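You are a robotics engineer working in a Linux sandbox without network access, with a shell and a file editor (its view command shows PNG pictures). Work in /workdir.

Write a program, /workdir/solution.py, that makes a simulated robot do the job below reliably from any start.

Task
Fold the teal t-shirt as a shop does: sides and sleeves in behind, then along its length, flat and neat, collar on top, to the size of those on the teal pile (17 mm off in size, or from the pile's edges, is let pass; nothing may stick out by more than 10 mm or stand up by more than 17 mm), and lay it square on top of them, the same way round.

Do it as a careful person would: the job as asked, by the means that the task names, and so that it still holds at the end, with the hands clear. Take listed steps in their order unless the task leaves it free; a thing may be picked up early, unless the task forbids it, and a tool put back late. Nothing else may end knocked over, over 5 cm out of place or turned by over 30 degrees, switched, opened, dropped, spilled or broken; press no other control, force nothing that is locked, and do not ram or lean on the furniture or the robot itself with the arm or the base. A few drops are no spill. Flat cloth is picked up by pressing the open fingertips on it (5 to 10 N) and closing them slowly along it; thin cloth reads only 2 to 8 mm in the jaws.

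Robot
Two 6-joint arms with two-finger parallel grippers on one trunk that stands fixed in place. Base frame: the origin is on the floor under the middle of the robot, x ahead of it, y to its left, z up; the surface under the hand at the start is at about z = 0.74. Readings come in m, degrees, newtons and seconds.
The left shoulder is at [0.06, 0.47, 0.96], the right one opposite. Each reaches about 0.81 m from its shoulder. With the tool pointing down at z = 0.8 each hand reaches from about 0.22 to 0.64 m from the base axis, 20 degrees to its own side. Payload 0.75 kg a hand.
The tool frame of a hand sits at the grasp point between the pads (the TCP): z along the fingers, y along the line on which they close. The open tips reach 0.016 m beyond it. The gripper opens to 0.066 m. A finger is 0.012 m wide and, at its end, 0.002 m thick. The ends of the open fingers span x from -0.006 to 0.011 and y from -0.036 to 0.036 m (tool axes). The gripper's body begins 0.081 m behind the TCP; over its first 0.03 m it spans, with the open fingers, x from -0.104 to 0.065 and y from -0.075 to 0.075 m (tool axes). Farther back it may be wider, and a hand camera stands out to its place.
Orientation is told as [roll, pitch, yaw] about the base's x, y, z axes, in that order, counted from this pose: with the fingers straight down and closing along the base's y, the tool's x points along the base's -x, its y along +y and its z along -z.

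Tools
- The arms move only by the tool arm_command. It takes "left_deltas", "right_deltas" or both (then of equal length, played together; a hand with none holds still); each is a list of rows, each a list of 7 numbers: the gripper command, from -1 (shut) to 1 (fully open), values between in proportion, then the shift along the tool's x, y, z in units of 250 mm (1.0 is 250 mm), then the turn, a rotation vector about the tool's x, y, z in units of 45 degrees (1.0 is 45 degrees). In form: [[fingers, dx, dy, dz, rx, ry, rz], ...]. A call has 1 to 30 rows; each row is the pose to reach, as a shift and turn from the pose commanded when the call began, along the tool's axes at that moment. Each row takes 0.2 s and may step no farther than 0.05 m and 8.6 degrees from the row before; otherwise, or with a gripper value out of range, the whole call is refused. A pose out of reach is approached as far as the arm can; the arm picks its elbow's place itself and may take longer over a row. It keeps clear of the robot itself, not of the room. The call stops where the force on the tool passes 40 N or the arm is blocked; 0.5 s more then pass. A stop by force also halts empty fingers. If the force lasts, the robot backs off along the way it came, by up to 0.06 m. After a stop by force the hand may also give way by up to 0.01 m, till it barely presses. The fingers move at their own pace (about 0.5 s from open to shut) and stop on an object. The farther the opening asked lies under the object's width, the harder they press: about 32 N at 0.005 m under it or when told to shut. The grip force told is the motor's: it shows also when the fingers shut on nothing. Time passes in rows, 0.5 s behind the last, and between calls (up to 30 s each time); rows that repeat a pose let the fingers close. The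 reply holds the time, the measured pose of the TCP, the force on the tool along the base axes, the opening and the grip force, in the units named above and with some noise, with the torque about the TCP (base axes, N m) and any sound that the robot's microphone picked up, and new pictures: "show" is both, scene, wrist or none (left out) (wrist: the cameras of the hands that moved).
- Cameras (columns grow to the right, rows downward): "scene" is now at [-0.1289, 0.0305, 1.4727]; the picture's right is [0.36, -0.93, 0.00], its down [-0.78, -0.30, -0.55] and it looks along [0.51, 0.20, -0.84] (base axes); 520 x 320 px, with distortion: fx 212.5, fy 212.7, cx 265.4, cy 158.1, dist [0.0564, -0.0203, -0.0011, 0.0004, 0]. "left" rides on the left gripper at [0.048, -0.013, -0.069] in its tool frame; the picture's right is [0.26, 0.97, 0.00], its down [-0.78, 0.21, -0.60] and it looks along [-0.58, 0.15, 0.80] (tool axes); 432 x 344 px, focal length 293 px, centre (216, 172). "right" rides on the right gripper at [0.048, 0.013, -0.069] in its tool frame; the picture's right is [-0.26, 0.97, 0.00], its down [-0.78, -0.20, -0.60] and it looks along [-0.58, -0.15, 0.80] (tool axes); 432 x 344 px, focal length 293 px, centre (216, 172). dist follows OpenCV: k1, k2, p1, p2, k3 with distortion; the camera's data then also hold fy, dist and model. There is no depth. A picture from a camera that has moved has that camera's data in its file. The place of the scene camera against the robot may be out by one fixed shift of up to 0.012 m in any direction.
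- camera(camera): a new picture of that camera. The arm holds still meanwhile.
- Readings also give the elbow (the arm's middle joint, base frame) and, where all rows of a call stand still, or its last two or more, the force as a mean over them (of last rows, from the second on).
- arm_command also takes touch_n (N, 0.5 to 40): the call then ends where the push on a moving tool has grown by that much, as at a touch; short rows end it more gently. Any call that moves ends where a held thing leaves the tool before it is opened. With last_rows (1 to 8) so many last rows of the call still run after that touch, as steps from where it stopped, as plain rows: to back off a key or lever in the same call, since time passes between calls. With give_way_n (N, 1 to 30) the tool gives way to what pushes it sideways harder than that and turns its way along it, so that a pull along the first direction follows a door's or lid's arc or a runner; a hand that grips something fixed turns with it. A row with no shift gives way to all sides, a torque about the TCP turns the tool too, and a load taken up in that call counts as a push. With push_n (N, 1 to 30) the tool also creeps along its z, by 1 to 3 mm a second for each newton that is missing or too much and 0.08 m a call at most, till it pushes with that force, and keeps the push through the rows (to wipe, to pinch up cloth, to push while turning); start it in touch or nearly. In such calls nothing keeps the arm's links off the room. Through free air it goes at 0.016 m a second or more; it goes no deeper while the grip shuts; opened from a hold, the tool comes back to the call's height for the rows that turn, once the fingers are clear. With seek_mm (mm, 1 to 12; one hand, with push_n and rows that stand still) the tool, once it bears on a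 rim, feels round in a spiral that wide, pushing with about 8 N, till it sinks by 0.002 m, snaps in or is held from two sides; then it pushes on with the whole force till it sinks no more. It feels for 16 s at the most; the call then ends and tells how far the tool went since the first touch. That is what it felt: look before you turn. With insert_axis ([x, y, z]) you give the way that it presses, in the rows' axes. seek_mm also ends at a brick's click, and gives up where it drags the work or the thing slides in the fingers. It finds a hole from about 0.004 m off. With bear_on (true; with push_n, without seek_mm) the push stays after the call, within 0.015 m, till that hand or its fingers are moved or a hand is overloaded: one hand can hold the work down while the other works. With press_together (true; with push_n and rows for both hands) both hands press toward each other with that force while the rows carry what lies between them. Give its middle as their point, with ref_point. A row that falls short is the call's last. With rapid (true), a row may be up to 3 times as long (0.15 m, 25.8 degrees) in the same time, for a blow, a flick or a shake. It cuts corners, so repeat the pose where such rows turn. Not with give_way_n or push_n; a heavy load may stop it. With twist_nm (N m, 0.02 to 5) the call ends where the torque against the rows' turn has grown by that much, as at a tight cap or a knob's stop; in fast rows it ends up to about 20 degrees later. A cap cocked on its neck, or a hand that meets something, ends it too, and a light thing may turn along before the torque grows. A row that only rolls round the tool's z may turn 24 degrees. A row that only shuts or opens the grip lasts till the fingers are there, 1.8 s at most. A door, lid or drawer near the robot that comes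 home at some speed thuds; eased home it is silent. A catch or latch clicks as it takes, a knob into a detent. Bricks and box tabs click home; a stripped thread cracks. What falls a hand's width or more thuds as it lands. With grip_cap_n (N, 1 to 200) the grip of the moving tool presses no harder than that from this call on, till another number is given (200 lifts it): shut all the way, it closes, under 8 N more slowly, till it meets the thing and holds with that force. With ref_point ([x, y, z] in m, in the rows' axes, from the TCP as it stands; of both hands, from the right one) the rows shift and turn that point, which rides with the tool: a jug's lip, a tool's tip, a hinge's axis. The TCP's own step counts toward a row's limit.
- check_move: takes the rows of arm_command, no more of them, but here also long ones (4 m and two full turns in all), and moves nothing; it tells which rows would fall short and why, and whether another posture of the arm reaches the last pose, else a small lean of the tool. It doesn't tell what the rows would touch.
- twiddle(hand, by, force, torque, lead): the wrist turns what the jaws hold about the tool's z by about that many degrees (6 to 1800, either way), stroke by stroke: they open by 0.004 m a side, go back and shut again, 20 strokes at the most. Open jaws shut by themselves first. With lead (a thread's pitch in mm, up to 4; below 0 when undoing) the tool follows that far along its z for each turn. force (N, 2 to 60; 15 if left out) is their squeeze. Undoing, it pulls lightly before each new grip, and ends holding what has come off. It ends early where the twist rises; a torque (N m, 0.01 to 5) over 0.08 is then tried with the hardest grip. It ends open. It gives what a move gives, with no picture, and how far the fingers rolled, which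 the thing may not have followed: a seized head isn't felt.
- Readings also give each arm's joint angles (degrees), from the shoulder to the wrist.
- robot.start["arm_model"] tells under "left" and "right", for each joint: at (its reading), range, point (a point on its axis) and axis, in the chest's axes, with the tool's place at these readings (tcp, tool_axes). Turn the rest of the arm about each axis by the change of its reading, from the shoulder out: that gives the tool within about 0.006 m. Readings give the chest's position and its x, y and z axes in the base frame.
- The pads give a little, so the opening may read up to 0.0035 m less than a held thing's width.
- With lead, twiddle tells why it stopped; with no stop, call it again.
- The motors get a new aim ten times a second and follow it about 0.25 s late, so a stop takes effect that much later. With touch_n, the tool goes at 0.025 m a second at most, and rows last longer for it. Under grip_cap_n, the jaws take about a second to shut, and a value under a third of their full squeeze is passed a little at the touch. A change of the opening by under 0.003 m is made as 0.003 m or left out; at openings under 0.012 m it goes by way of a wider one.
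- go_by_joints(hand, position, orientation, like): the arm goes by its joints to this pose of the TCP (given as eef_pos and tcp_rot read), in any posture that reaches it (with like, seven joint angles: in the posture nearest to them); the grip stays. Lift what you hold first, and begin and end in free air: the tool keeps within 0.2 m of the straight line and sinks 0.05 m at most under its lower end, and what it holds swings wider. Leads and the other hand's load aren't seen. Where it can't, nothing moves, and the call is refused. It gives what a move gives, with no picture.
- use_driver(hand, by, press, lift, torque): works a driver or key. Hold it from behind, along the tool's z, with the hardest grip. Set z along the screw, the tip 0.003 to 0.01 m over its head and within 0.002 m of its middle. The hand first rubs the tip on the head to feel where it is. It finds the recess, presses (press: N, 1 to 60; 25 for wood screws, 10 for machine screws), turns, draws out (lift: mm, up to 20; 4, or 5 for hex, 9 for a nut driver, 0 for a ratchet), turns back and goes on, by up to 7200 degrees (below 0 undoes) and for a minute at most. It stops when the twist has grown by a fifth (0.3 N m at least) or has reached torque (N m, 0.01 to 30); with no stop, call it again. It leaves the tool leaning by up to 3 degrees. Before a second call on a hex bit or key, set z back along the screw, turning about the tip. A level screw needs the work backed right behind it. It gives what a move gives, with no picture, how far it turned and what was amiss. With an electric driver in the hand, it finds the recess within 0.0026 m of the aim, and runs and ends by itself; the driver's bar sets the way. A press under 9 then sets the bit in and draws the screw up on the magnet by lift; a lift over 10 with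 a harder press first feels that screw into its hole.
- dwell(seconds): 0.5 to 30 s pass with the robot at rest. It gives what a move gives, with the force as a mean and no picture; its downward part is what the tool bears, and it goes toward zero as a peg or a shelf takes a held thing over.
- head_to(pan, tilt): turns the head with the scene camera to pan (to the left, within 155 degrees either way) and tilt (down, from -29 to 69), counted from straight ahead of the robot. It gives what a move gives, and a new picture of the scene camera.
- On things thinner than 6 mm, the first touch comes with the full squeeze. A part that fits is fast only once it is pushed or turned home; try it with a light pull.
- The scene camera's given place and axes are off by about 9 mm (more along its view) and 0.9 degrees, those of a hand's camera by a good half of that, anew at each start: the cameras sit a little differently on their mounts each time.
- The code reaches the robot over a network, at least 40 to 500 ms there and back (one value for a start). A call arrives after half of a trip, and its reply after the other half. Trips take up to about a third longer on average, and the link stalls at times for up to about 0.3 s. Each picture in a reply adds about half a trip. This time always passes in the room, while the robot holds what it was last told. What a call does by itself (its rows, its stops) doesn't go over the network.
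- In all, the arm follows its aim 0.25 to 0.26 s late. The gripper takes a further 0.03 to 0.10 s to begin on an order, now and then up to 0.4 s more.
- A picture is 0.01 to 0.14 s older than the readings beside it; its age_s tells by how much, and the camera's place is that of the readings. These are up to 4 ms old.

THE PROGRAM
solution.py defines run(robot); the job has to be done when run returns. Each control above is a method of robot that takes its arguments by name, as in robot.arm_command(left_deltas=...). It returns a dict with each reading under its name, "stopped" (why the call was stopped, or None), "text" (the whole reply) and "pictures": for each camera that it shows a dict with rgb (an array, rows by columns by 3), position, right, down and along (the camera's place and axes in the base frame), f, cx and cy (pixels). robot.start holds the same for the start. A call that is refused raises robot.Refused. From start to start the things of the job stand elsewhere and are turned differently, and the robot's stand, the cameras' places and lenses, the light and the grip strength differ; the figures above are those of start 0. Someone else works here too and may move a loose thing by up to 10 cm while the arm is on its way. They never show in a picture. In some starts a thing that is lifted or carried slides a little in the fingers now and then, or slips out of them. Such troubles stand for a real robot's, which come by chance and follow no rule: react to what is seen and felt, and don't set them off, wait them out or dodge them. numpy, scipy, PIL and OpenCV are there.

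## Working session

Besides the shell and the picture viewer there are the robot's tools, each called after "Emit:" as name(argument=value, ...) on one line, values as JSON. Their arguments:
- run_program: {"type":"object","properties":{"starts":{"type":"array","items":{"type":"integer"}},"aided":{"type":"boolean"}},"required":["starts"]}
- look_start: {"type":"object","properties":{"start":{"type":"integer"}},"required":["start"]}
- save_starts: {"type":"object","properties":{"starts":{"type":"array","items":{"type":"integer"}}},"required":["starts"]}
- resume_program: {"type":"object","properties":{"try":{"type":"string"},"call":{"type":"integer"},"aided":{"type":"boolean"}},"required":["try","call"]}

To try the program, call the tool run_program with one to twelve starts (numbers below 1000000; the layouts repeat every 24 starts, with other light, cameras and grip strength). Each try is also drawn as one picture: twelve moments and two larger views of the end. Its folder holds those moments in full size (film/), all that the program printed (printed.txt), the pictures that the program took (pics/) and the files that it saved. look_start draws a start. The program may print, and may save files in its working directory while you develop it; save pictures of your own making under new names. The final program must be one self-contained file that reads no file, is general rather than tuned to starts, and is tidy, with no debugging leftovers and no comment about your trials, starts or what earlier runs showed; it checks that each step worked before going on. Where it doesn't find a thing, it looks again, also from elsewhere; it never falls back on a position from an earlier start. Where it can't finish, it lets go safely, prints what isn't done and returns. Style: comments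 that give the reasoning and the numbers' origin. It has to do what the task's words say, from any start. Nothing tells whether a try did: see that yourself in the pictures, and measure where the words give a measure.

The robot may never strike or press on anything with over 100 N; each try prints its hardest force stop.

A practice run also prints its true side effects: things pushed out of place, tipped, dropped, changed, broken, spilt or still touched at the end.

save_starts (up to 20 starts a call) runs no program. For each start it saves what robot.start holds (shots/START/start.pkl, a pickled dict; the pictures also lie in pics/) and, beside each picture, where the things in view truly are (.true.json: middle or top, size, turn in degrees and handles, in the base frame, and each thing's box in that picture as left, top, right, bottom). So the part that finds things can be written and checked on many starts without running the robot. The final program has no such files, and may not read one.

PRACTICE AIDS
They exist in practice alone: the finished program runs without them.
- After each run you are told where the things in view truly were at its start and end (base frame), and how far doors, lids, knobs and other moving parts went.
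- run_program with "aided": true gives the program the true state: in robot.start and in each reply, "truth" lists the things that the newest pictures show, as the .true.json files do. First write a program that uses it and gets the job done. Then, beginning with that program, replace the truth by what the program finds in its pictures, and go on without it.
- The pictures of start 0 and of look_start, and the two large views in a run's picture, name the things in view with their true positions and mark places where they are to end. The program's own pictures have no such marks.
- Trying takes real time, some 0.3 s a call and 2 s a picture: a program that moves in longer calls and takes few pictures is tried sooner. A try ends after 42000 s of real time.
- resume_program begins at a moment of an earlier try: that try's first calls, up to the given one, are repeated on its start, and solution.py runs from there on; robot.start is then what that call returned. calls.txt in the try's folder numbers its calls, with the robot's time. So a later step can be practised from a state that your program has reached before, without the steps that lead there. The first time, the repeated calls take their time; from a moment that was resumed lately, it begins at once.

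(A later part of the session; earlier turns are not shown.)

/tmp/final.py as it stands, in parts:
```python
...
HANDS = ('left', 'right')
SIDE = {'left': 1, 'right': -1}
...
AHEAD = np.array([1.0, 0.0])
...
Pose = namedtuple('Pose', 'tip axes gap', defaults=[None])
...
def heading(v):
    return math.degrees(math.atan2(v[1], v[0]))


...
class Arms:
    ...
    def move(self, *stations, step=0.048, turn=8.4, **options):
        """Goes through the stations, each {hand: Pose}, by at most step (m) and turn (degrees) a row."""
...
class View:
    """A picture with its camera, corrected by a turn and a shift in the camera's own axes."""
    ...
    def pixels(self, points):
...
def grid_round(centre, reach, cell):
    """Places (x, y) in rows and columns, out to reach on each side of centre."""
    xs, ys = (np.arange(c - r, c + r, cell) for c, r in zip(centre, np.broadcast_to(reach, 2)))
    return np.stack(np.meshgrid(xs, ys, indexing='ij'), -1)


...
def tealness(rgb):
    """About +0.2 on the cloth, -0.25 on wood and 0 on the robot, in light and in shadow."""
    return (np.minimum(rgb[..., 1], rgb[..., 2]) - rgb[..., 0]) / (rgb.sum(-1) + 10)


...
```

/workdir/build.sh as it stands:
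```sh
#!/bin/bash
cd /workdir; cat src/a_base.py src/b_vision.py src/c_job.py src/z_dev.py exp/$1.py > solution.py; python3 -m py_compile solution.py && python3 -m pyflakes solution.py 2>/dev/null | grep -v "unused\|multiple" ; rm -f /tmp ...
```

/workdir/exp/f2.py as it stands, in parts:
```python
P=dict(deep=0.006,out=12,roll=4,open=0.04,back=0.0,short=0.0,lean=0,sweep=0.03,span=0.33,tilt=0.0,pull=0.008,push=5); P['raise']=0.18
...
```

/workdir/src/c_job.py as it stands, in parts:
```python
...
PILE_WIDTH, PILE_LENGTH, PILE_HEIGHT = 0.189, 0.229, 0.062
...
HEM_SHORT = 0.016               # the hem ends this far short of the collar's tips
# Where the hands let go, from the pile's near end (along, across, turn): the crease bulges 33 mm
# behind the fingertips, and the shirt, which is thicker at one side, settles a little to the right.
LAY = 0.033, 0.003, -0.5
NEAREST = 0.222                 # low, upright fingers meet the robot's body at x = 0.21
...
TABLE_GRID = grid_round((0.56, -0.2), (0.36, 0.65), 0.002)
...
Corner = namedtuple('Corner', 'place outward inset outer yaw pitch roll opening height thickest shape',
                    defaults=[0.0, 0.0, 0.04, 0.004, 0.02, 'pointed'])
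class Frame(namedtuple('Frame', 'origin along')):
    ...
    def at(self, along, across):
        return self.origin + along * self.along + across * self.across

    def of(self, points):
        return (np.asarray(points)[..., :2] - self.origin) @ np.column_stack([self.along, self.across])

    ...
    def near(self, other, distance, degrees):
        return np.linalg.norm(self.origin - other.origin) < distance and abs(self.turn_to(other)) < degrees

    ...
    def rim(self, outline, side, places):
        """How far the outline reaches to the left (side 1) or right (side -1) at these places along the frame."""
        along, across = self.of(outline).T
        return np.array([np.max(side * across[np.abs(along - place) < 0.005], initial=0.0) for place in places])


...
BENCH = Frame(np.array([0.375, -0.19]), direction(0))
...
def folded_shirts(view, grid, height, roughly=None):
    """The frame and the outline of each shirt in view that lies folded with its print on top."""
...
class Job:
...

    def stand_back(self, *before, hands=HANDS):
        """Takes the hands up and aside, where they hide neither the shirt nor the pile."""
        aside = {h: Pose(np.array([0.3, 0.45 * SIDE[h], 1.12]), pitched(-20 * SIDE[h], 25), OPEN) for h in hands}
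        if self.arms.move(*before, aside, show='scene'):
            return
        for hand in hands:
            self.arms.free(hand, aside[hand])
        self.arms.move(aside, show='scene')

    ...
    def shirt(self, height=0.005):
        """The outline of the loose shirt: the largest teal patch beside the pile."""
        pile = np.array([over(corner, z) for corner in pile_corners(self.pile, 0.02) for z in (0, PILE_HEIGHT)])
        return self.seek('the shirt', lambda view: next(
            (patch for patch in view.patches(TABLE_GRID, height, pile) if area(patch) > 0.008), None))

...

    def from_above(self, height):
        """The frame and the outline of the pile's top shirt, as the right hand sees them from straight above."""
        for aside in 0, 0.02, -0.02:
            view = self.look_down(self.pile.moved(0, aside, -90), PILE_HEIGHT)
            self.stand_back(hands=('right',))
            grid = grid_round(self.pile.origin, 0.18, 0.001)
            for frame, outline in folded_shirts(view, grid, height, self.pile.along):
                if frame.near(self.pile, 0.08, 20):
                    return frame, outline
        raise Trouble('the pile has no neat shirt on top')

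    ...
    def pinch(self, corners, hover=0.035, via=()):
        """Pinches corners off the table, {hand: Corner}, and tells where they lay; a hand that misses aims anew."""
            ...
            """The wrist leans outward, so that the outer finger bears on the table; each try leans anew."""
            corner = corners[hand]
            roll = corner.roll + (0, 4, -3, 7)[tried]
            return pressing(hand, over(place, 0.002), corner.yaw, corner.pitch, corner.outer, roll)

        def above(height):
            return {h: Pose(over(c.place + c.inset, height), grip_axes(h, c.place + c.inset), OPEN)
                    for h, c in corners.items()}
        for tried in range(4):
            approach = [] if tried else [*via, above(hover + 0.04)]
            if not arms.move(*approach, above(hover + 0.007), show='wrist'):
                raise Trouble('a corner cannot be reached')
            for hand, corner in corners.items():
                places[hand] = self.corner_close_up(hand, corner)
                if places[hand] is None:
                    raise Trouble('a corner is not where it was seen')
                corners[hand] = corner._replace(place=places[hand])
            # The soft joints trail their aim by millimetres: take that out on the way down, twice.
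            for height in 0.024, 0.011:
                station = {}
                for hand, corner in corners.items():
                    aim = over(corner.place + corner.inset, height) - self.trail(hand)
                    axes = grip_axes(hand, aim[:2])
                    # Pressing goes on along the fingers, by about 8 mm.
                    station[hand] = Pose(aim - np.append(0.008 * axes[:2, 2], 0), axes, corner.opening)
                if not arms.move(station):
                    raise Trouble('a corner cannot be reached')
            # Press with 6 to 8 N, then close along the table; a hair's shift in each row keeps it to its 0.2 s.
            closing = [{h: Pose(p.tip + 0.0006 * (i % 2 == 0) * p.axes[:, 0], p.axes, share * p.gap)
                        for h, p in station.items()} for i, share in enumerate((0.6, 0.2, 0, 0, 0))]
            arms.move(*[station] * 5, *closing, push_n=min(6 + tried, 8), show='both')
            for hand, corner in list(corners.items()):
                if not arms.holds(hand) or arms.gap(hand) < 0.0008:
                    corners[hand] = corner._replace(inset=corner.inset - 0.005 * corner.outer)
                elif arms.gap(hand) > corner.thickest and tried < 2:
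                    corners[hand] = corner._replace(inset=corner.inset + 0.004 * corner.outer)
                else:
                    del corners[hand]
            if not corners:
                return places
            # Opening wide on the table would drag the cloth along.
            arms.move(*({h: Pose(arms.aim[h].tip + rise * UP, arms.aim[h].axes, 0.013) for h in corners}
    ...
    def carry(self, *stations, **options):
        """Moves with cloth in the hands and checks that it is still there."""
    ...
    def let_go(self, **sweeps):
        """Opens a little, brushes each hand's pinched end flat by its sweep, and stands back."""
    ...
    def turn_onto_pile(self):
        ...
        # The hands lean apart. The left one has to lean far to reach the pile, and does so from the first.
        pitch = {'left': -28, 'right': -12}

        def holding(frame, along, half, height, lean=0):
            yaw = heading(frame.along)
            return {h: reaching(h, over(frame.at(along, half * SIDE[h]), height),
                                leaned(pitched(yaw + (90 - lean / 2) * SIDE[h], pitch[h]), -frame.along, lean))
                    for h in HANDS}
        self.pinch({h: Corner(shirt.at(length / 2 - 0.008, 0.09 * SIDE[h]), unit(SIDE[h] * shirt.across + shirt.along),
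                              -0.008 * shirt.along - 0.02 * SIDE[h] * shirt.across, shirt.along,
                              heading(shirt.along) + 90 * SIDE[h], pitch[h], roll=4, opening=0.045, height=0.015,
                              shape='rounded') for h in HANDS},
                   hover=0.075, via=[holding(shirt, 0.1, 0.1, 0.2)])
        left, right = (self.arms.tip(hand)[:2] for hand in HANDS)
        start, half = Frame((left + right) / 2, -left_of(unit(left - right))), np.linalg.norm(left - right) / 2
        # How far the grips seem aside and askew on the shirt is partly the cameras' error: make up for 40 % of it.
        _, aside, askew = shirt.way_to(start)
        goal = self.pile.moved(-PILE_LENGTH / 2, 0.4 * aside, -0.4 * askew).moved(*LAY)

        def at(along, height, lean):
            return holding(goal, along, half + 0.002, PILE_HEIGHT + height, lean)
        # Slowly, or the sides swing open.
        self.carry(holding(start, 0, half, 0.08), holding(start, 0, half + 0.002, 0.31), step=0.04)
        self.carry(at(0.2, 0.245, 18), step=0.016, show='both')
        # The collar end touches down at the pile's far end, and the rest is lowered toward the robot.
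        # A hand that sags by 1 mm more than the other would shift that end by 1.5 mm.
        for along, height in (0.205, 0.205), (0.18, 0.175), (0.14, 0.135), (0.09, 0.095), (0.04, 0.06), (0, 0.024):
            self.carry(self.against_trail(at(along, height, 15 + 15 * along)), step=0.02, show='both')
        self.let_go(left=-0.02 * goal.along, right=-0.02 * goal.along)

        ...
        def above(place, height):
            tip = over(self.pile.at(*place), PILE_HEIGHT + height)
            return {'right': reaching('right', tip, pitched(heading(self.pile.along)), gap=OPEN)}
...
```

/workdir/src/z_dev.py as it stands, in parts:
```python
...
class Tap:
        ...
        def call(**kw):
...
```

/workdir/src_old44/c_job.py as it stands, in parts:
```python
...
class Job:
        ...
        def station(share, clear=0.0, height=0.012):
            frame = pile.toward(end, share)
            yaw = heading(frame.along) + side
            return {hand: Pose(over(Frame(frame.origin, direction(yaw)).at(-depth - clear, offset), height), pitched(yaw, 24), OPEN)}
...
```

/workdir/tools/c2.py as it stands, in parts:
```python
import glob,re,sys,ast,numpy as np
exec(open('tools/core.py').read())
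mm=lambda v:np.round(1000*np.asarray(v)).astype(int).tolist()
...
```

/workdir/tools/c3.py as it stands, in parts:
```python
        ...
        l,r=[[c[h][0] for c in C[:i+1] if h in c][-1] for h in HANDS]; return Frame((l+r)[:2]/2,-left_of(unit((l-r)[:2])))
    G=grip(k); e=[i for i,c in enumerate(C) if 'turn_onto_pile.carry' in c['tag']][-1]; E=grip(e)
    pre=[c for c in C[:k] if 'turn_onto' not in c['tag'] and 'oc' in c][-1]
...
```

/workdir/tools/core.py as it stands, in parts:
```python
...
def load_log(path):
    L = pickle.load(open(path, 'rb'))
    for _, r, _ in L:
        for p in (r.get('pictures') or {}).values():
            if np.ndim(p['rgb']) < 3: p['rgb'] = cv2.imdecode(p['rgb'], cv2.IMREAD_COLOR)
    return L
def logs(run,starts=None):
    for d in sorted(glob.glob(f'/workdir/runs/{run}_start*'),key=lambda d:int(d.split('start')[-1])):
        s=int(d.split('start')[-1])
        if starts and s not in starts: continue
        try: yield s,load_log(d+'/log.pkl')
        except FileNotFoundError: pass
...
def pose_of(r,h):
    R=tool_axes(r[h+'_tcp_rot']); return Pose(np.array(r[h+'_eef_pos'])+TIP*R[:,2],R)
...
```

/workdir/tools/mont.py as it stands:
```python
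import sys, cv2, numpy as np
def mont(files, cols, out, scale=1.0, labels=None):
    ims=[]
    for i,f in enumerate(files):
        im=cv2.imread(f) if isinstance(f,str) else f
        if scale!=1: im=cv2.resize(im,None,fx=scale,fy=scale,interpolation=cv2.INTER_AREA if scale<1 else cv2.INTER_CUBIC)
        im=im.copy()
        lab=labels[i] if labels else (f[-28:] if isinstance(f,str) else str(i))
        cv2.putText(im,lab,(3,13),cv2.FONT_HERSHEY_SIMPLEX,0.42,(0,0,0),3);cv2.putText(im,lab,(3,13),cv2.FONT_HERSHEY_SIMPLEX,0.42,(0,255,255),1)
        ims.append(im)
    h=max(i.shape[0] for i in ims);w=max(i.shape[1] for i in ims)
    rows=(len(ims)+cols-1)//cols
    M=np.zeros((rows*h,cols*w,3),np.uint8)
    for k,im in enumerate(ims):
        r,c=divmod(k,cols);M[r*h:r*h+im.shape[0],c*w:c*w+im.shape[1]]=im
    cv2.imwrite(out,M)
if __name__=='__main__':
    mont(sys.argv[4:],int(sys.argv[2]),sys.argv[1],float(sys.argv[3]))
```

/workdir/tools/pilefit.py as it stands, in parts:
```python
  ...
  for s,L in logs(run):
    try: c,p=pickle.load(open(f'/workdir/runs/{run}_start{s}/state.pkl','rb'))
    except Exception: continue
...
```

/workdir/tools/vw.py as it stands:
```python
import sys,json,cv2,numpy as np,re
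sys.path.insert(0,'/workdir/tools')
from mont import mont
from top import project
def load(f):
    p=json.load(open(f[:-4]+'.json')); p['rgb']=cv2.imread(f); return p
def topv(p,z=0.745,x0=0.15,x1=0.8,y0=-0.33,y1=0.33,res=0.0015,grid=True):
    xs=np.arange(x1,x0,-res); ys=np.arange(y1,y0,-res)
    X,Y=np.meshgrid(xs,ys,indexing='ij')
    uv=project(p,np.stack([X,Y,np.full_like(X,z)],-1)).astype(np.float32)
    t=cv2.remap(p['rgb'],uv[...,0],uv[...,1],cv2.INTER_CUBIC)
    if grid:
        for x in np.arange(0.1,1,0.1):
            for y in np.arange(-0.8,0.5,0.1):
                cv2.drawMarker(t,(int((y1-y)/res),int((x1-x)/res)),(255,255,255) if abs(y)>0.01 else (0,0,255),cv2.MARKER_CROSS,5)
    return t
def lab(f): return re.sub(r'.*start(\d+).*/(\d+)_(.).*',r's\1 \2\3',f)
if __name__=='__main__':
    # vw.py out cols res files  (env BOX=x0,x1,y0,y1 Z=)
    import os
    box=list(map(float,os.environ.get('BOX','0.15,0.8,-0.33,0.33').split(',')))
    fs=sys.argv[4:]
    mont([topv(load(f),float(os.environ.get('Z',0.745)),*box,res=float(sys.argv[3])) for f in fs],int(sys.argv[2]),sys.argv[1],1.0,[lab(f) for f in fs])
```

View /tmp/a.png

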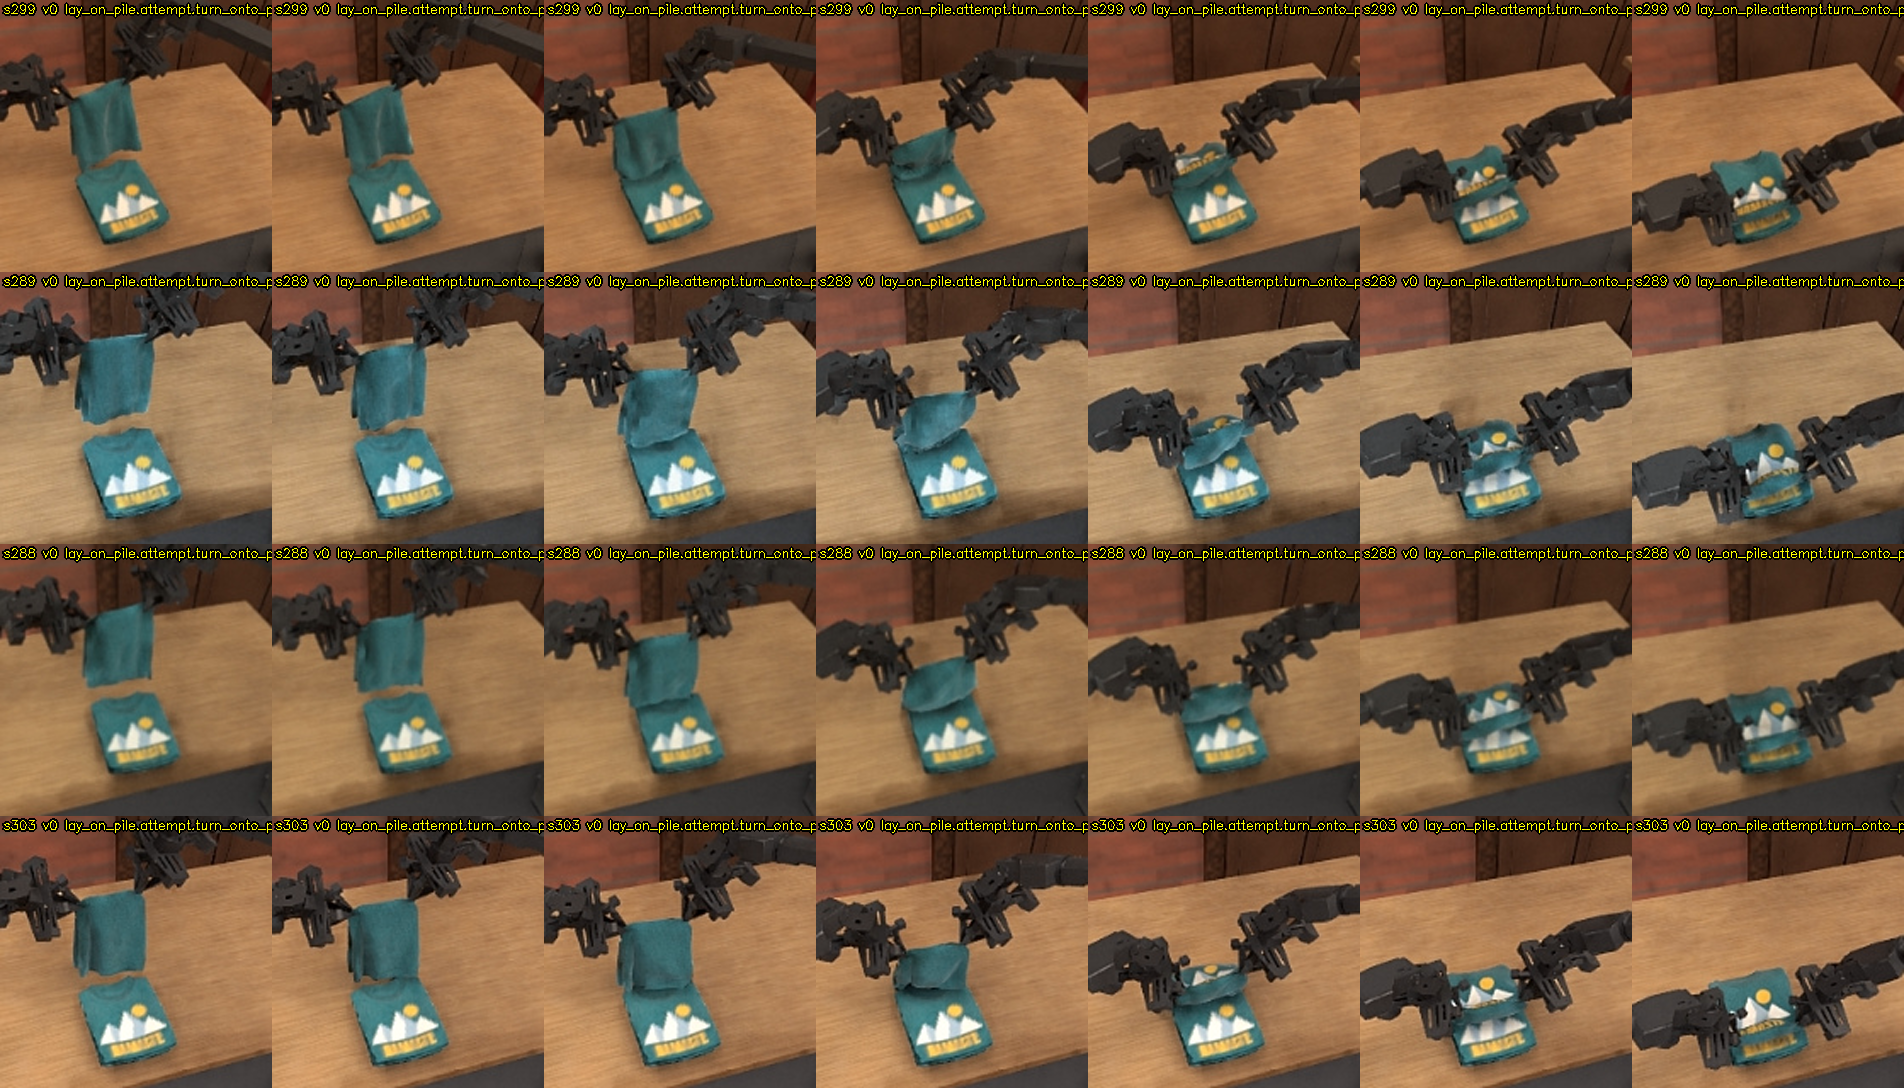

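```bash
cd /workdir && cat > tools/c6.py <<'E'
exec(open('tools/core.py').read())
mm=lambda v:np.round(1000*np.asarray(v)).astype(int)
ims=[];labs=[]
for run in sys.argv[1].split(','):
  for s,L in logs(run):
    corr=pickle.load(open(f'/workdir/runs/{run}_start{s}/state.pkl','rb'))[0]
    ks=[i for i,(t,r,_) in enumerate(L) if 'turn_onto_pile.carry' in t and 'scene' in (r.get('pictures') or {})]
    if not ks: continue
    k0=[i for i,(t,r,_) in enumerate(L[:ks[0]]) if 'stand_back' in t and 'scene' in (r.get('pictures') or {})][-1]
    V=View(L[k0][1]['pictures']['scene'],corr['scene']); P=[f for f,_ in folded_shirts(V,TABLE_GRID,PILE_HEIGHT-0.003,AHEAD) if f.near(BENCH,0.1,20)][0]
    downs=[i for i,(t,r,_) in enumerate(L) if 'from_above' in t and 'right' in (r.get('pictures') or {})]
    F=[[x for x in folded_shirts(View(L[i][1]['pictures']['right'],corr['right']),grid_round(BENCH.origin,0.2,0.001),PILE_HEIGHT+(0.013 if n else 0),AHEAD) if x[0].near(BENCH,0.1,25)][0] for n,i in enumerate((downs[0],downs[-1]))]
    g=F[0][0]; pl=(0.05,0.075); mid=[(g.rim(o,1,pl)-g.rim(o,-1,pl)).mean()/2 for _,o in F]
    out=[]
    for k in ks[:2]:
        r=L[k][1]; V=View(r['pictures']['scene'],corr['scene']); l,rr=(pose_of(r,h).tip for h in HANDS); m=(l+rr)/2
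        a=P.of(m)[0]+0.005
        z,c=np.meshgrid(np.arange(0.05,-0.24,-0.001),np.arange(0.15,-0.15,-0.001),indexing='ij')
        pts=np.concatenate([P.origin+a*P.along+c[...,None]*P.across,(m[2]+z)[...,None]],-1); at=V.pixels(pts).astype(np.float32)
        im=cv2.remap(V.rgb,at[...,0],at[...,1],cv2.INTER_LINEAR); t=tealness(im)>-0.03
        def edges(row):
            i=150
            while i>0 and t[row,i]: i-=1
            j=150
            while j<299 and t[row,j]: j+=1
            return 150-i,150-j
        E=np.array([edges(50+d) for d in (60,100,130,150)])
        out.append(f"hands {mm(P.of(m)[1])} tilt {mm((l-rr)[2])} L {E[:,0]} R {E[:,1]} mid {E[2:].mean():.0f}")
        if k==ks[0]:
            im=np.ascontiguousarray(np.clip(im*1.2,0,255).astype(np.uint8)[...,::-1]); [cv2.line(im,(150+e,0),(150+e,290),(0,255,255),1) for e in (-94,94)]; ims.append(im); labs.append(str(s))
    tilts=[mm((pose_of(L[k][1],'left').tip-pose_of(L[k][1],'right').tip)[2]) for k in ks]
    print(s,*out,'| tilts',np.array(tilts),'final',mm(mid[1]-mid[0]))
mont(ims,6,'/tmp/a.png',1.0,labs)
E
python3 tools/c6.py 095
```

```text
288 hands 8 tilt -7 L [87 91 94 98] R [-81 -81 -81 -81] mid 8 hands 8 tilt -5 L [89 94 96 98] R [-81 -82 -82 -83] mid 7 | tilts [ -7  -5   4  -9  -2 -13  -6] final 6
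289 hands 2 tilt 0 L [80 86 91 90] R [-92 -92 -92 -94] mid -1 hands -2 tilt -9 L [73 80 82 79] R [ -99 -101 -103 -105] mid -12 | tilts [  0  -9  11   5 -21  -2  -4] final 4
290 hands 4 tilt 0 L [ 91  94  97 100] R [-90 -91 -91 -92] mid 4 hands 0 tilt -8 L [84 88 91 93] R [-95 -97 -98 -99] mid -3 | tilts [  0  -8   9   2 -19  -4  -4] final 8
291 hands 8 tilt 3 L [83 82 81 82] R [-85 -89 -92 -93] mid -6 hands 3 tilt 0 L [77 75 75 76] R [ -90  -95  -99 -101] mid -12 | tilts [  3   0   2  -2 -15  -3   4] final -7
292 hands 1 tilt -7 L [68 73 77 77] R [ -96 -100 -102 -104] mid -13 hands -4 tilt 3 L [69 78 83 78] R [ -95  -98  -99 -100] mid -10 | tilts [ -7   3   2  -6   3 -20  -4] final 3
293 hands 6 tilt -3 L [76 77 77 77] R [-83 -87 -88 -91] mid -6 hands 5 tilt -9 L [75 73 71 70] R [-85 -89 -91 -94] mid -11 | tilts [ -3  -9  10  -2  -5 -12  -7] final 2
295 hands 1 tilt -4 L [71 76 80 82] R [-83 -82 -80 -80] mid 0 hands 0 tilt 4 L [71 79 84 89] R [-84 -83 -80 -79] mid 4 | tilts [ -4   4  -2   6 -14 -10  -4] final 8
297 hands 4 tilt -2 L [77 80 82 84] R [-89 -92 -94 -95] mid -6 hands 2 tilt -4 L [75 77 80 80] R [-93 -96 -97 -98] mid -9 | tilts [ -2  -4   6  -4 -16  -4  -1] final 2
299 hands 4 tilt -2 L [75 75 76 78] R [ -82  -90  -97 -101] mid -11 hands 6 tilt -8 L [76 74 73 73] R [ -84  -93  -99 -103] mid -14 | tilts [ -2  -8  10  -3 -16  -5   2] final -11
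303 hands -4 tilt -3 L [71 77 81 83] R [-88 -93 -95 -97] mid -7 hands -6 tilt -5 L [68 71 76 75] R [ -94  -98 -101 -103] mid -13 | tilts [ -3  -5   6   0 -17  -3  -6] final -7
305 hands 9 tilt -1 L [ 96  99 105 109] R [-81 -81 -82 -82] mid 12 hands 8 tilt -5 L [ 92  98 102 105] R [-85 -86 -89 -89] mid 7 | tilts [ -1  -5   6   0 -19  -5  -1] final -2
307 hands 6 tilt -5 L [83 85 87 86] R [-77 -82 -85 -88] mid 0 hands 4 tilt -4 L [81 86 86 85] R [-79 -83 -86 -89] mid -1 | tilts [ -5  -4   6   1  -7 -18  -5] final 4
```

View /tmp/a.png

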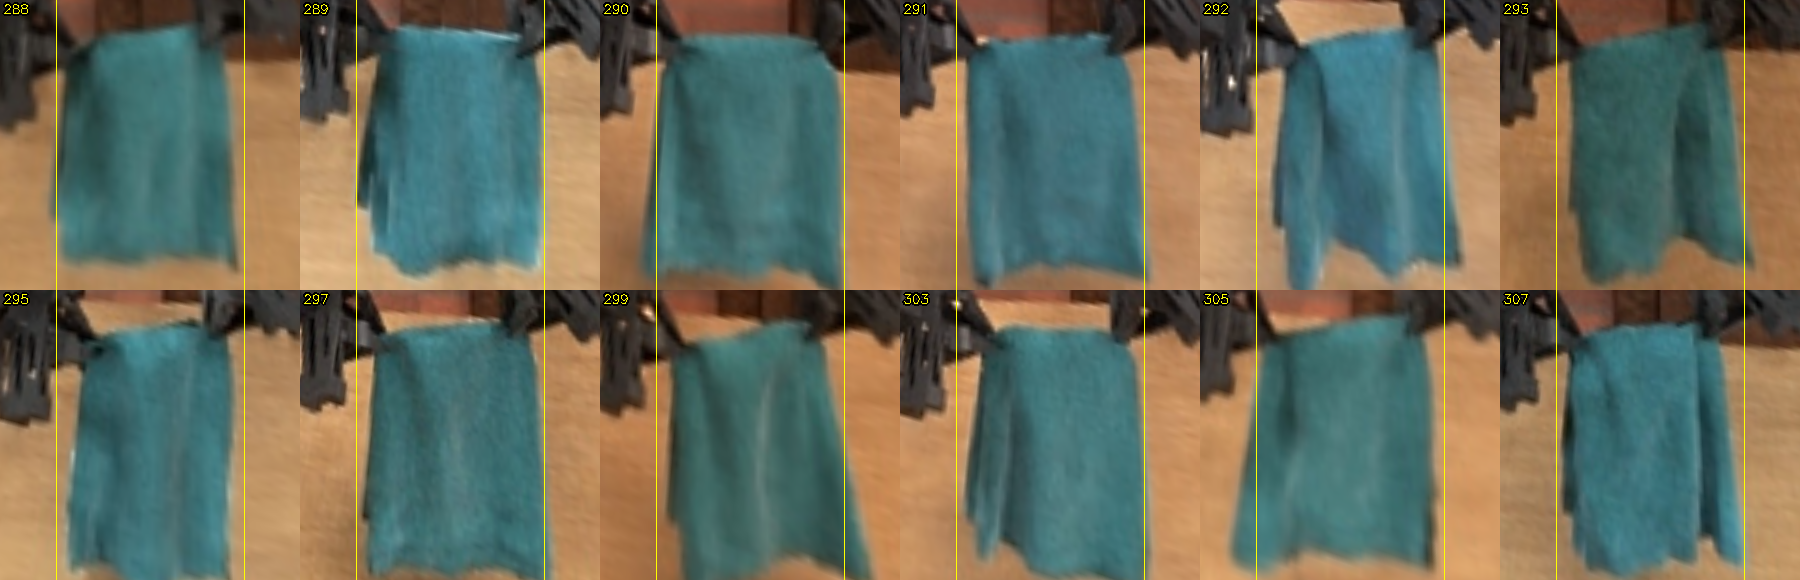

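```bash
cd /workdir && for s in 289 305; do echo == $s; grep -v "shirt \[" runs/095_start$s/log.txt | awk '/pinch!/{print; c=3; next} c>0&&/tip/{print; c--; next} /MISHAP|close_up/{print} {c=0}' | cut -c1-200 | head -60; done; python3 tools/pics.py /tmp/a.png 8 0.55 095 'top:spread.let_go:-1,l:pinch_open_side.pinch ' 289,305
```

```text
== 289
  > corner_close_up left [0.3073, 0.101] -> [0.3135 0.1124]
  > corner_close_up right [0.391, -0.0875] -> [ 0.3945 -0.0872]
[12] fold_first_side.attempt.spread.pinch! both t=31.1 real=194  
     left tip [0.3312, 0.0994, 0.7409] [0.2, -14.9, -56.2] err [7, -7, -4] F [-0.1, -0.3, 7.5] gap 0.0031  
     right tip [0.396, -0.0711, 0.7422] [0.2, -14.7, 49.3] err [3, 6, -3] F [-1.1, 0.6, 7.4] gap 0.0026  
  > corner_close_up left [0.301, -0.1445] -> [ 0.3063 -0.1238]
  > corner_close_up right [0.618, -0.096] -> [ 0.6163 -0.0985]
[20] fold_first_side.attempt.pinch_open_side.pinch! both t=55.3 real=509  
     left tip [0.3146, -0.1257, 0.7391] [6.6, -18.2, -70.9] err [5, -5, -20] F [-0.7, 2.0, 7.3] gap 0.0  
     right tip [0.6052, -0.0838, 0.7472] [0.3, -28.9, 19.9] err [8, 3, -4] F [-3.5, -1.8, 8.3] gap 0.0026  
  > corner_close_up left [0.3063, -0.1238] -> [ 0.3092 -0.133 ]
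[25] fold_first_side.attempt.pinch_open_side.pinch! left t=63.0 real=632  
     left tip [0.3162, -0.1343, 0.7394] [9.6, -20.8, -72.5] err [3, -4, -35] F [-1.8, 4.6, 1.0] gap 0.0  
  > corner_close_up left [0.3092, -0.133] -> [ 0.3139 -0.1355]
[30] fold_first_side.attempt.pinch_open_side.pinch! left t=71.8 real=787  
     left tip [0.3304, -0.1431, 0.739] [4.0, -23.4, -70.6] err [8, -19, -25] F [-3.2, 5.8, 8.1] gap 0.0  
  > corner_close_up left [0.3139, -0.1355] -> [ 0.3209 -0.1376]
[35] fold_first_side.attempt.pinch_open_side.pinch! left t=81.0 real=940  
     left tip [0.3436, -0.1407, 0.7397] [13.2, -24.0, -74.9] err [11, -14, -35] F [-2.3, 5.6, 7.7] gap 0.0  
MISHAP pinch the cloth does not come into the fingers
  > corner_close_up left [0.328, -0.1768] -> [ 0.332  -0.1515]
  > corner_close_up right [0.6236, -0.0952] -> [ 0.624  -0.0972]
[41] fold_first_side.attempt.pinch_open_side.pinch! both t=101.8 real=1135  
     left tip [0.3467, -0.1673, 0.7388] [6.5, -33.5, -71.1] err [14, -16, -28] F [-0.3, 2.0, 6.8] gap 0.0024  
     right tip [0.6163, -0.0791, 0.7476] [0.2, -31.6, 19.6] err [9, 5, -18] F [-2.9, -1.6, 7.3] gap 0.0029  
  > corner_close_up left [0.6147, 0.231] -> [0.6104 0.2315]
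  > corner_close_up right [0.5296, -0.0952] -> [ 0.5326 -0.0972]
[54] attempt.fold_far_side.pinch_far_side.pinch! both t=141.8 real=1722  
     left tip [0.603, 0.2269, 0.7422] [-3.4, -9.7, -67.5] err [0, 8, -14] F [0.7, 0.5, 6.3] gap 0.0022  
     right tip [0.5295, -0.0808, 0.742] [-2.6, 14.0, -89.4] err [-1, 6, -20] F [-3.9, -3.9, 7.4] gap 0.0026  
  > corner_close_up left [0.3173, -0.1023] -> [ 0.3221 -0.0889]
  > corner_close_up right [0.4676, -0.0956] -> [ 0.463 -0.095]
[64] attempt.fold_length.pinch! both t=172.8 real=2056  
     left tip [0.3415, -0.0818, 0.7421] [8.9, -28.7, -36.7] err [11, -3, -17] F [-1.4, 2.9, 7.3] gap 0.0024  
     right tip [0.4521, -0.0806, 0.7418] [8.2, 9.1, 38.7] err [-6, 8, -11] F [-2.0, -1.4, 6.8] gap 0.007  
  > corner_close_up left [0.4854, 0.1479] -> [0.4782 0.1457]
  > corner_close_up right [0.4448, -0.0275] -> [ 0.4465 -0.026 ]
[99] lay_on_pile.attempt.turn_onto_pile.pinch! both t=273.3 real=2618 stopped in row 7 (left hand): the held thing left the tool; the commanded pose is now the measured one 
     left tip [0.4674, 0.1252, 0.7454] [7.9, 26.4, 81.4] err [-13, 11, -28] F [0.7, -0.6, 3.1] gap 0.0132  
     right tip [0.44, 0.0009, 0.7476] [-5.1, 12.4, -103.0] err [-16, 16, -9] F [-1.5, -1.9, 4.8] gap 0.0079  
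MISHAP lay_on_pile the shirt does not lie square on the pile
== 305
  > corner_close_up left [0.3735, -0.011] -> [ 0.3659 -0.0127]
  > corner_close_up right [0.457, -0.1975] -> [ 0.4432 -0.2047]
[12] fold_first_side.attempt.spread.pinch! both t=28.4 real=105  
     left tip [0.3826, -0.0261, 0.7412] [0.3, -14.7, -57.1] err [9, -5, -4] F [-0.9, 3.5, 5.9] gap 0.0029  
     right tip [0.4429, -0.1913, 0.7414] [0.2, -14.5, 34.0] err [7, 1, -4] F [-2.4, -2.7, 9.3] gap 0.0018  
  > corner_close_up left [0.314, -0.1292] -> [ 0.3072 -0.1196]
  > corner_close_up right [0.633, -0.0845] -> [ 0.6361 -0.0932]
[20] fold_first_side.attempt.pinch_open_side.pinch! both t=56.2 real=521  
     left tip [0.3133, -0.1215, 0.7384] [6.8, -16.9, -68.8] err [6, -5, -19] F [-1.0, 4.9, 7.3] gap 0.0065  
     right tip [0.63, -0.0782, 0.7452] [0.0, -36.3, 20.7] err [7, 13, -11] F [-4.9, -2.8, 6.7] gap 0.0025  
  > corner_close_up left [0.3072, -0.1196] -> [ 0.3079 -0.1326]
[25] fold_first_side.attempt.pinch_open_side.pinch! left t=66.2 real=667  
     left tip [0.3138, -0.1537, 0.7382] [10.2, -24.8, -71.9] err [6, -18, -36] F [-1.6, 4.9, 6.9] gap 0.0  
  > corner_close_up left [0.3079, -0.1326] -> [ 0.3123 -0.1363]
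[30] fold_first_side.attempt.pinch_open_side.pinch! left t=73.8 real=791  
     left tip [0.3184, -0.1419, 0.7406] [4.3, -22.8, -69.1] err [3, -5, -36] F [-2.3, 4.1, 2.1] gap 0.0  
  > corner_close_up left [0.3123, -0.1363] -> [ 0.3158 -0.1406]
[35] fold_first_side.attempt.pinch_open_side.pinch! left t=81.3 real=908  
     left tip [0.3256, -0.1458, 0.7405] [13.5, -25.2, -73.1] err [11, -10, -26] F [-2.1, 3.6, 1.6] gap 0.0  
MISHAP pinch the cloth does not come into the fingers
  > corner_close_up left [0.319, -0.1527] -> [ 0.3158 -0.1439]
  > corner_close_up right [0.654, -0.0796] -> [ 0.6778 -0.0798]
[41] fold_first_side.attempt.pinch_open_side.pinch! both t=102.4 real=1127  ['right hand out of reach, approached as far as the arm can: row 9 (row 9: joint 2 at its end (1 is at the shoulder); short 
     left tip [0.3237, -0.1473, 0.7398] [7.1, -25.6, -70.5] err [13, -9, -8] F [-0.3, 3.1, 7.6] gap 0.0065  
     right tip [0.6731, -0.0636, 0.7468] [0.6, -49.9, 19.8] err [13, 7, -16] F [-5.2, -2.4, 5.7] gap 0.0025  
  > corner_close_up left [0.3158, -0.1439] -> [ 0.3227 -0.1502]
[46] fold_first_side.attempt.pinch_open_side.pinch! left t=111.3 real=1321  
     left tip [0.3287, -0.1642, 0.7411] [10.9, -31.0, -74.0] err [0, -13, -35] F [-1.6, 3.4, 2.6] gap 0.0  
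  > corner_close_up left [0.3227, -0.1502] -> [ 0.3288 -0.1546]
[51] fold_first_side.attempt.pinch_open_side.pinch! left t=119.2 real=1488  
     left tip [0.336, -0.1647, 0.7418] [4.0, -31.6, -69.9] err [8, -13, -25] F [-2.5, 3.9, 2.0] gap 0.0  
  > corner_close_up left [0.3288, -0.1546] -> [ 0.3251 -0.1545]
[56] fold_first_side.attempt.pinch_open_side.pinch! left t=126.6 real=1645  
     left tip [0.3352, -0.1599, 0.7418] [14.3, -30.7, -75.1] err [12, -10, -24] F [-1.3, 3.7, 1.4] gap 0.0  
MISHAP pinch the cloth does not come into the fingers
  > corner_close_up left [0.3975, 0.2565] -> [0.3946 0.2547]
  > corner_close_up right [0.336, -0.1708] -> [ 0.3303 -0.1778]
[63] fold_first_side.attempt.spread.pinch! both t=149.8 real=1880  
     left tip [0.401, 0.2391, 0.7423] [-0.7, -14.5, -31.9] err [5, -3, -4] F [-2.2, 2.9, 7.5] gap 0.0036  
     right tip [0.3335, -0.1645, 0.7414] [-0.6, -13.6, 47.4] err [3, 1, -10] F [-4.0, -0.8, 6.6] gap 0.004  
  > corner_close_up left [0.3187, -0.1333] -> [ 0.3087 -0.1335]
  > corner_close_up right [0.644, -0.0732] -> [ 0.6618 -0.0783]
[71] fold_first_side.attempt.pinch_open_side.pinch! both t=173.3 real=2170  
     left tip [0.314, -0.1358, 0.7384] [7.3, -20.8, -69.6] err [6, -6, -15] F [-2.2, 4.1, 6.8] gap 0.0022  
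     right tip [0.6593, -0.0613, 0.7471] [0.4, -50.1, 19.6] err [15, 7, -12] F [-4.0, -3.0, 6.4] gap 0.0025  
  > corner_close_up left [0.6189, 0.23] -> [0.6226 0.2185]
  > corner_close_up right [0.5327, -0.0967] -> [ 0.5302 -0.1042]
[84] attempt.fold_far_side.pinch_far_side.pinch! both t=213.5 real=2562  
     left tip [0.6182, 0.2155, 0.7453] [-3.4, -17.5, -68.9] err [3, 10, -16] F [0.1, 0.2, 9.9] gap 0.0025  
     right tip [0.5254, -0.0854, 0.7424] [-2.4, 12.0, -91.3] err [-4, 7, -16] F [-1.7, -1.3, 7.6] gap 0.0025  
  > corner_close_up left [0.3263, -0.1037] -> [ 0.3138 -0.1   ]
  > corner_close_up right [0.4576, -0.0956] -> [ 0.457 -0.1  ]
[95] attempt.fold_length.pinch! both t=248.5 real=2919  
     left tip [0.3246, -0.0966, 0.7379] [8.1, -28.8, -40.7] err [2, -6, -18] F [-2.2, 2.9, 6.2] gap 0.0018  
     right tip [0.4461, -0.0854, 0.744] [8.2, 8.7, 35.2] err [-4, 13, -5] F [0.7, 2.7, 7.2] gap 0.0065  
  > corner_close_up left [0.4899, 0.1513] -> [0.4976 0.1426]
  > corner_close_up right [0.4505, -0.0243] -> [ 0.4464 -0.0344]
[136] lay_on_pile.attempt.turn_onto_pile.pinch! both t=375.9 real=3708  
     left tip [0.4914, 0.1217, 0.7475] [4.2, 28.6, 80.7] err [10, 3, -9] F [-1.0, 2.3, 6.9] gap 0.0061  
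     right tip [0.4428, -0.0117, 0.7469] [-4.8, 11.6, -103.1] err [-12, 6, -10] F [-2.3, -1.1, 7.1] gap 0.0083  
```

```bash
cd /workdir && CROP=60,40,380,300 python3 tools/pics.py /tmp/a.png 8 0.72 095 'l:pinch_open_side.pinch' 289,305; grep -A14 "^\[22\]" runs/095_start289/log.txt | grep -v "shirt \[" | cut -c1-200
```

```text
[22] fold_first_side.attempt.pinch_open_side.pinch left t=57.9 real=553  
     left tip [0.3085, -0.1095, 0.756] [9.4, -13.6, -71.8] err [-3, 8, -26] F [1.6, -3.0, -1.4] gap 0.066  
  > corner_close_up left [0.3063, -0.1238] -> [ 0.3092 -0.133 ]
[23] fold_first_side.attempt.pinch_open_side.pinch left t=59.3 real=575  
     left tip [0.3128, -0.124, 0.7617] [9.7, -19.7, -72.7] err [-1, 7, -26] F [1.4, -4.1, -1.5] gap 0.0341  
[24] fold_first_side.attempt.pinch_open_side.pinch left t=60.1 real=590  
     left tip [0.3132, -0.1259, 0.7595] [9.7, -20.6, -72.6] err [0, 5, -15] F [1.2, -2.5, -0.1] gap 0.0341  
[25] fold_first_side.attempt.pinch_open_side.pinch! left t=63.0 real=632  
     left tip [0.3162, -0.1343, 0.7394] [9.6, -20.8, -72.5] err [3, -4, -35] F [-1.8, 4.6, 1.0] gap 0.0  
[26] fold_first_side.attempt.pinch_open_side.pinch left t=64.2 real=650  
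     left tip [0.315, -0.1319, 0.7637] [9.6, -19.9, -72.7] err [-1, 2, -16] F [1.5, -4.3, -1.2] gap 0.013  
```

View /tmp/a.png

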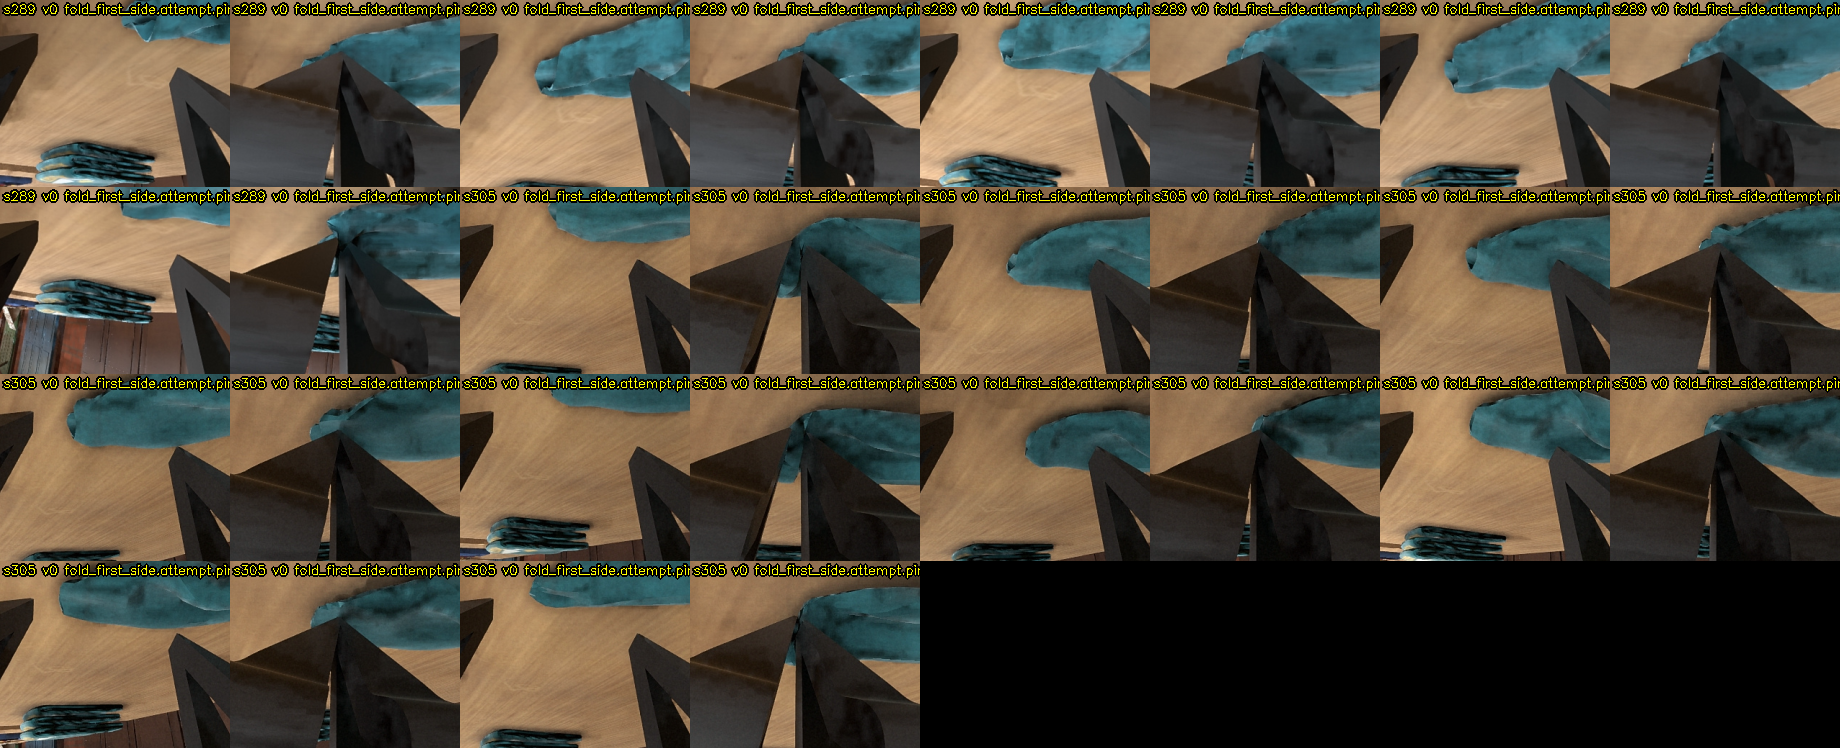

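```bash
cd /workdir && cp -r src src_old95 && python3 - <<'E'
p='src/c_job.py'; s=open(p).read()
def rep(a,b):
    global s
    assert s.count(a)==1,a
    s=s.replace(a,b)
rep("""        for tried in range(4):
            approach = [] if tried else [*via, above(hover + 0.04)]
            if not arms.move(*approach, above(hover + 0.007), show='wrist'):
""","""        for tried in range(4):
            if not arms.move(*(() if tried else via), above(hover + 0.04), above(hover + 0.007), show='wrist'):
""")
rep("""            # Press with 6 to 8 N, then close along the table; a hair's shift in each row keeps it to its 0.2 s.
            closing = [{h: Pose(p.tip + 0.0006 * (i % 2 == 0) * p.axes[:, 0], p.axes, share * p.gap)
                        for h, p in station.items()} for i, share in enumerate((0.6, 0.2, 0, 0, 0))]
            arms.move(*[station] * 5, *closing, push_n=min(6 + tried, 8), show='both')
""","""            # Press with 6 to 8 N, then close along the table; a hair's shift in each row keeps it to its 0.2 s.
            closing = [{h: Pose(p.tip + 0.0006 * (i % 2 == 0) * p.axes[:, 0], p.axes, share * p.gap)
                        for h, p in station.items()} for i, share in enumerate((0.6, 0.2, 0, 0, 0))]
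            if not arms.move(*[station] * 5, *closing, push_n=min(6 + tried, 8), show='both'):
                # Cloth that buckles between the fingers may be taken for a slip, which ends the call.
                arms.move(*[{h: arms.aim[h] for h in corners}] * 3, push_n=6, show='both')
""")
rep("""-0.008 * shirt.along - 0.02 * SIDE[h] * shirt.across, shirt.along,
                              heading(shirt.along) + 90 * SIDE[h], pitch[h], roll=4, opening=0.045, height=0.015,""",
"""-0.015 * shirt.along - 0.023 * SIDE[h] * shirt.across, shirt.along,
                              heading(shirt.along) + 90 * SIDE[h], pitch[h], roll=3, opening=0.056, height=0.015,""")
rep("""        self.pinch({h: Corner(shirt.at(length / 2 - 0.008""","""        # The bite is 40 mm deep: a side that is not caught inside the crease would swing open.
        self.pinch({h: Corner(shirt.at(length / 2 - 0.008""")
rep("""        self.carry(holding(start, 0, half, 0.08), holding(start, 0, half + 0.002, 0.31), step=0.04)
        self.carry(at(0.2, 0.245, 18), step=0.016, show='both')""","""        self.carry(holding(start, 0, half, 0.06), step=0.03, show='both')
        self.carry(holding(start, 0, half + 0.002, 0.3), step=0.04)
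        self.carry(at(0.19, 0.235, 18), step=0.016, show='both')""")
rep("(0.205, 0.205), (0.18, 0.175), (0.14, 0.135), (0.09, 0.095), (0.04, 0.06), (0, 0.024):","(0.193, 0.195), (0.168, 0.165), (0.13, 0.127), (0.083, 0.09), (0.037, 0.057), (0, 0.024):")
rep("self.let_go(left=-0.02 * goal.along, right=-0.02 * goal.along)","self.let_go(left=-0.028 * goal.along, right=-0.028 * goal.along)")
rep("LAY = 0.033, 0.003, -0.5","LAY = 0.046, 0.003, -2")
rep("the crease bulges 33 mm","the crease reaches 46 mm")
open(p,'w').write(s)
E
python3 tools/dry8.py 2>&1 | grep "turn_onto\|rror"; ./build.sh p5
```

```text
turn_onto_pile.pinch                               {'slack': 0.008, 'j7': 153.537, 'bend': 54.67, 'gap': 0.069, 'near': 0.253, 'low': 0.048}
turn_onto_pile.carry                               {'slack': 0.005, 'j7': 155.294, 'bend': 22.734, 'gap': 0.067, 'near': 0.323, 'low': 0.072}
turn_onto_pile.let_go.stand_back                   {'slack': 0.022, 'j7': 144.311, 'bend': 22.8, 'gap': 0.068, 'near': 0.24, 'low': 0.127}
```

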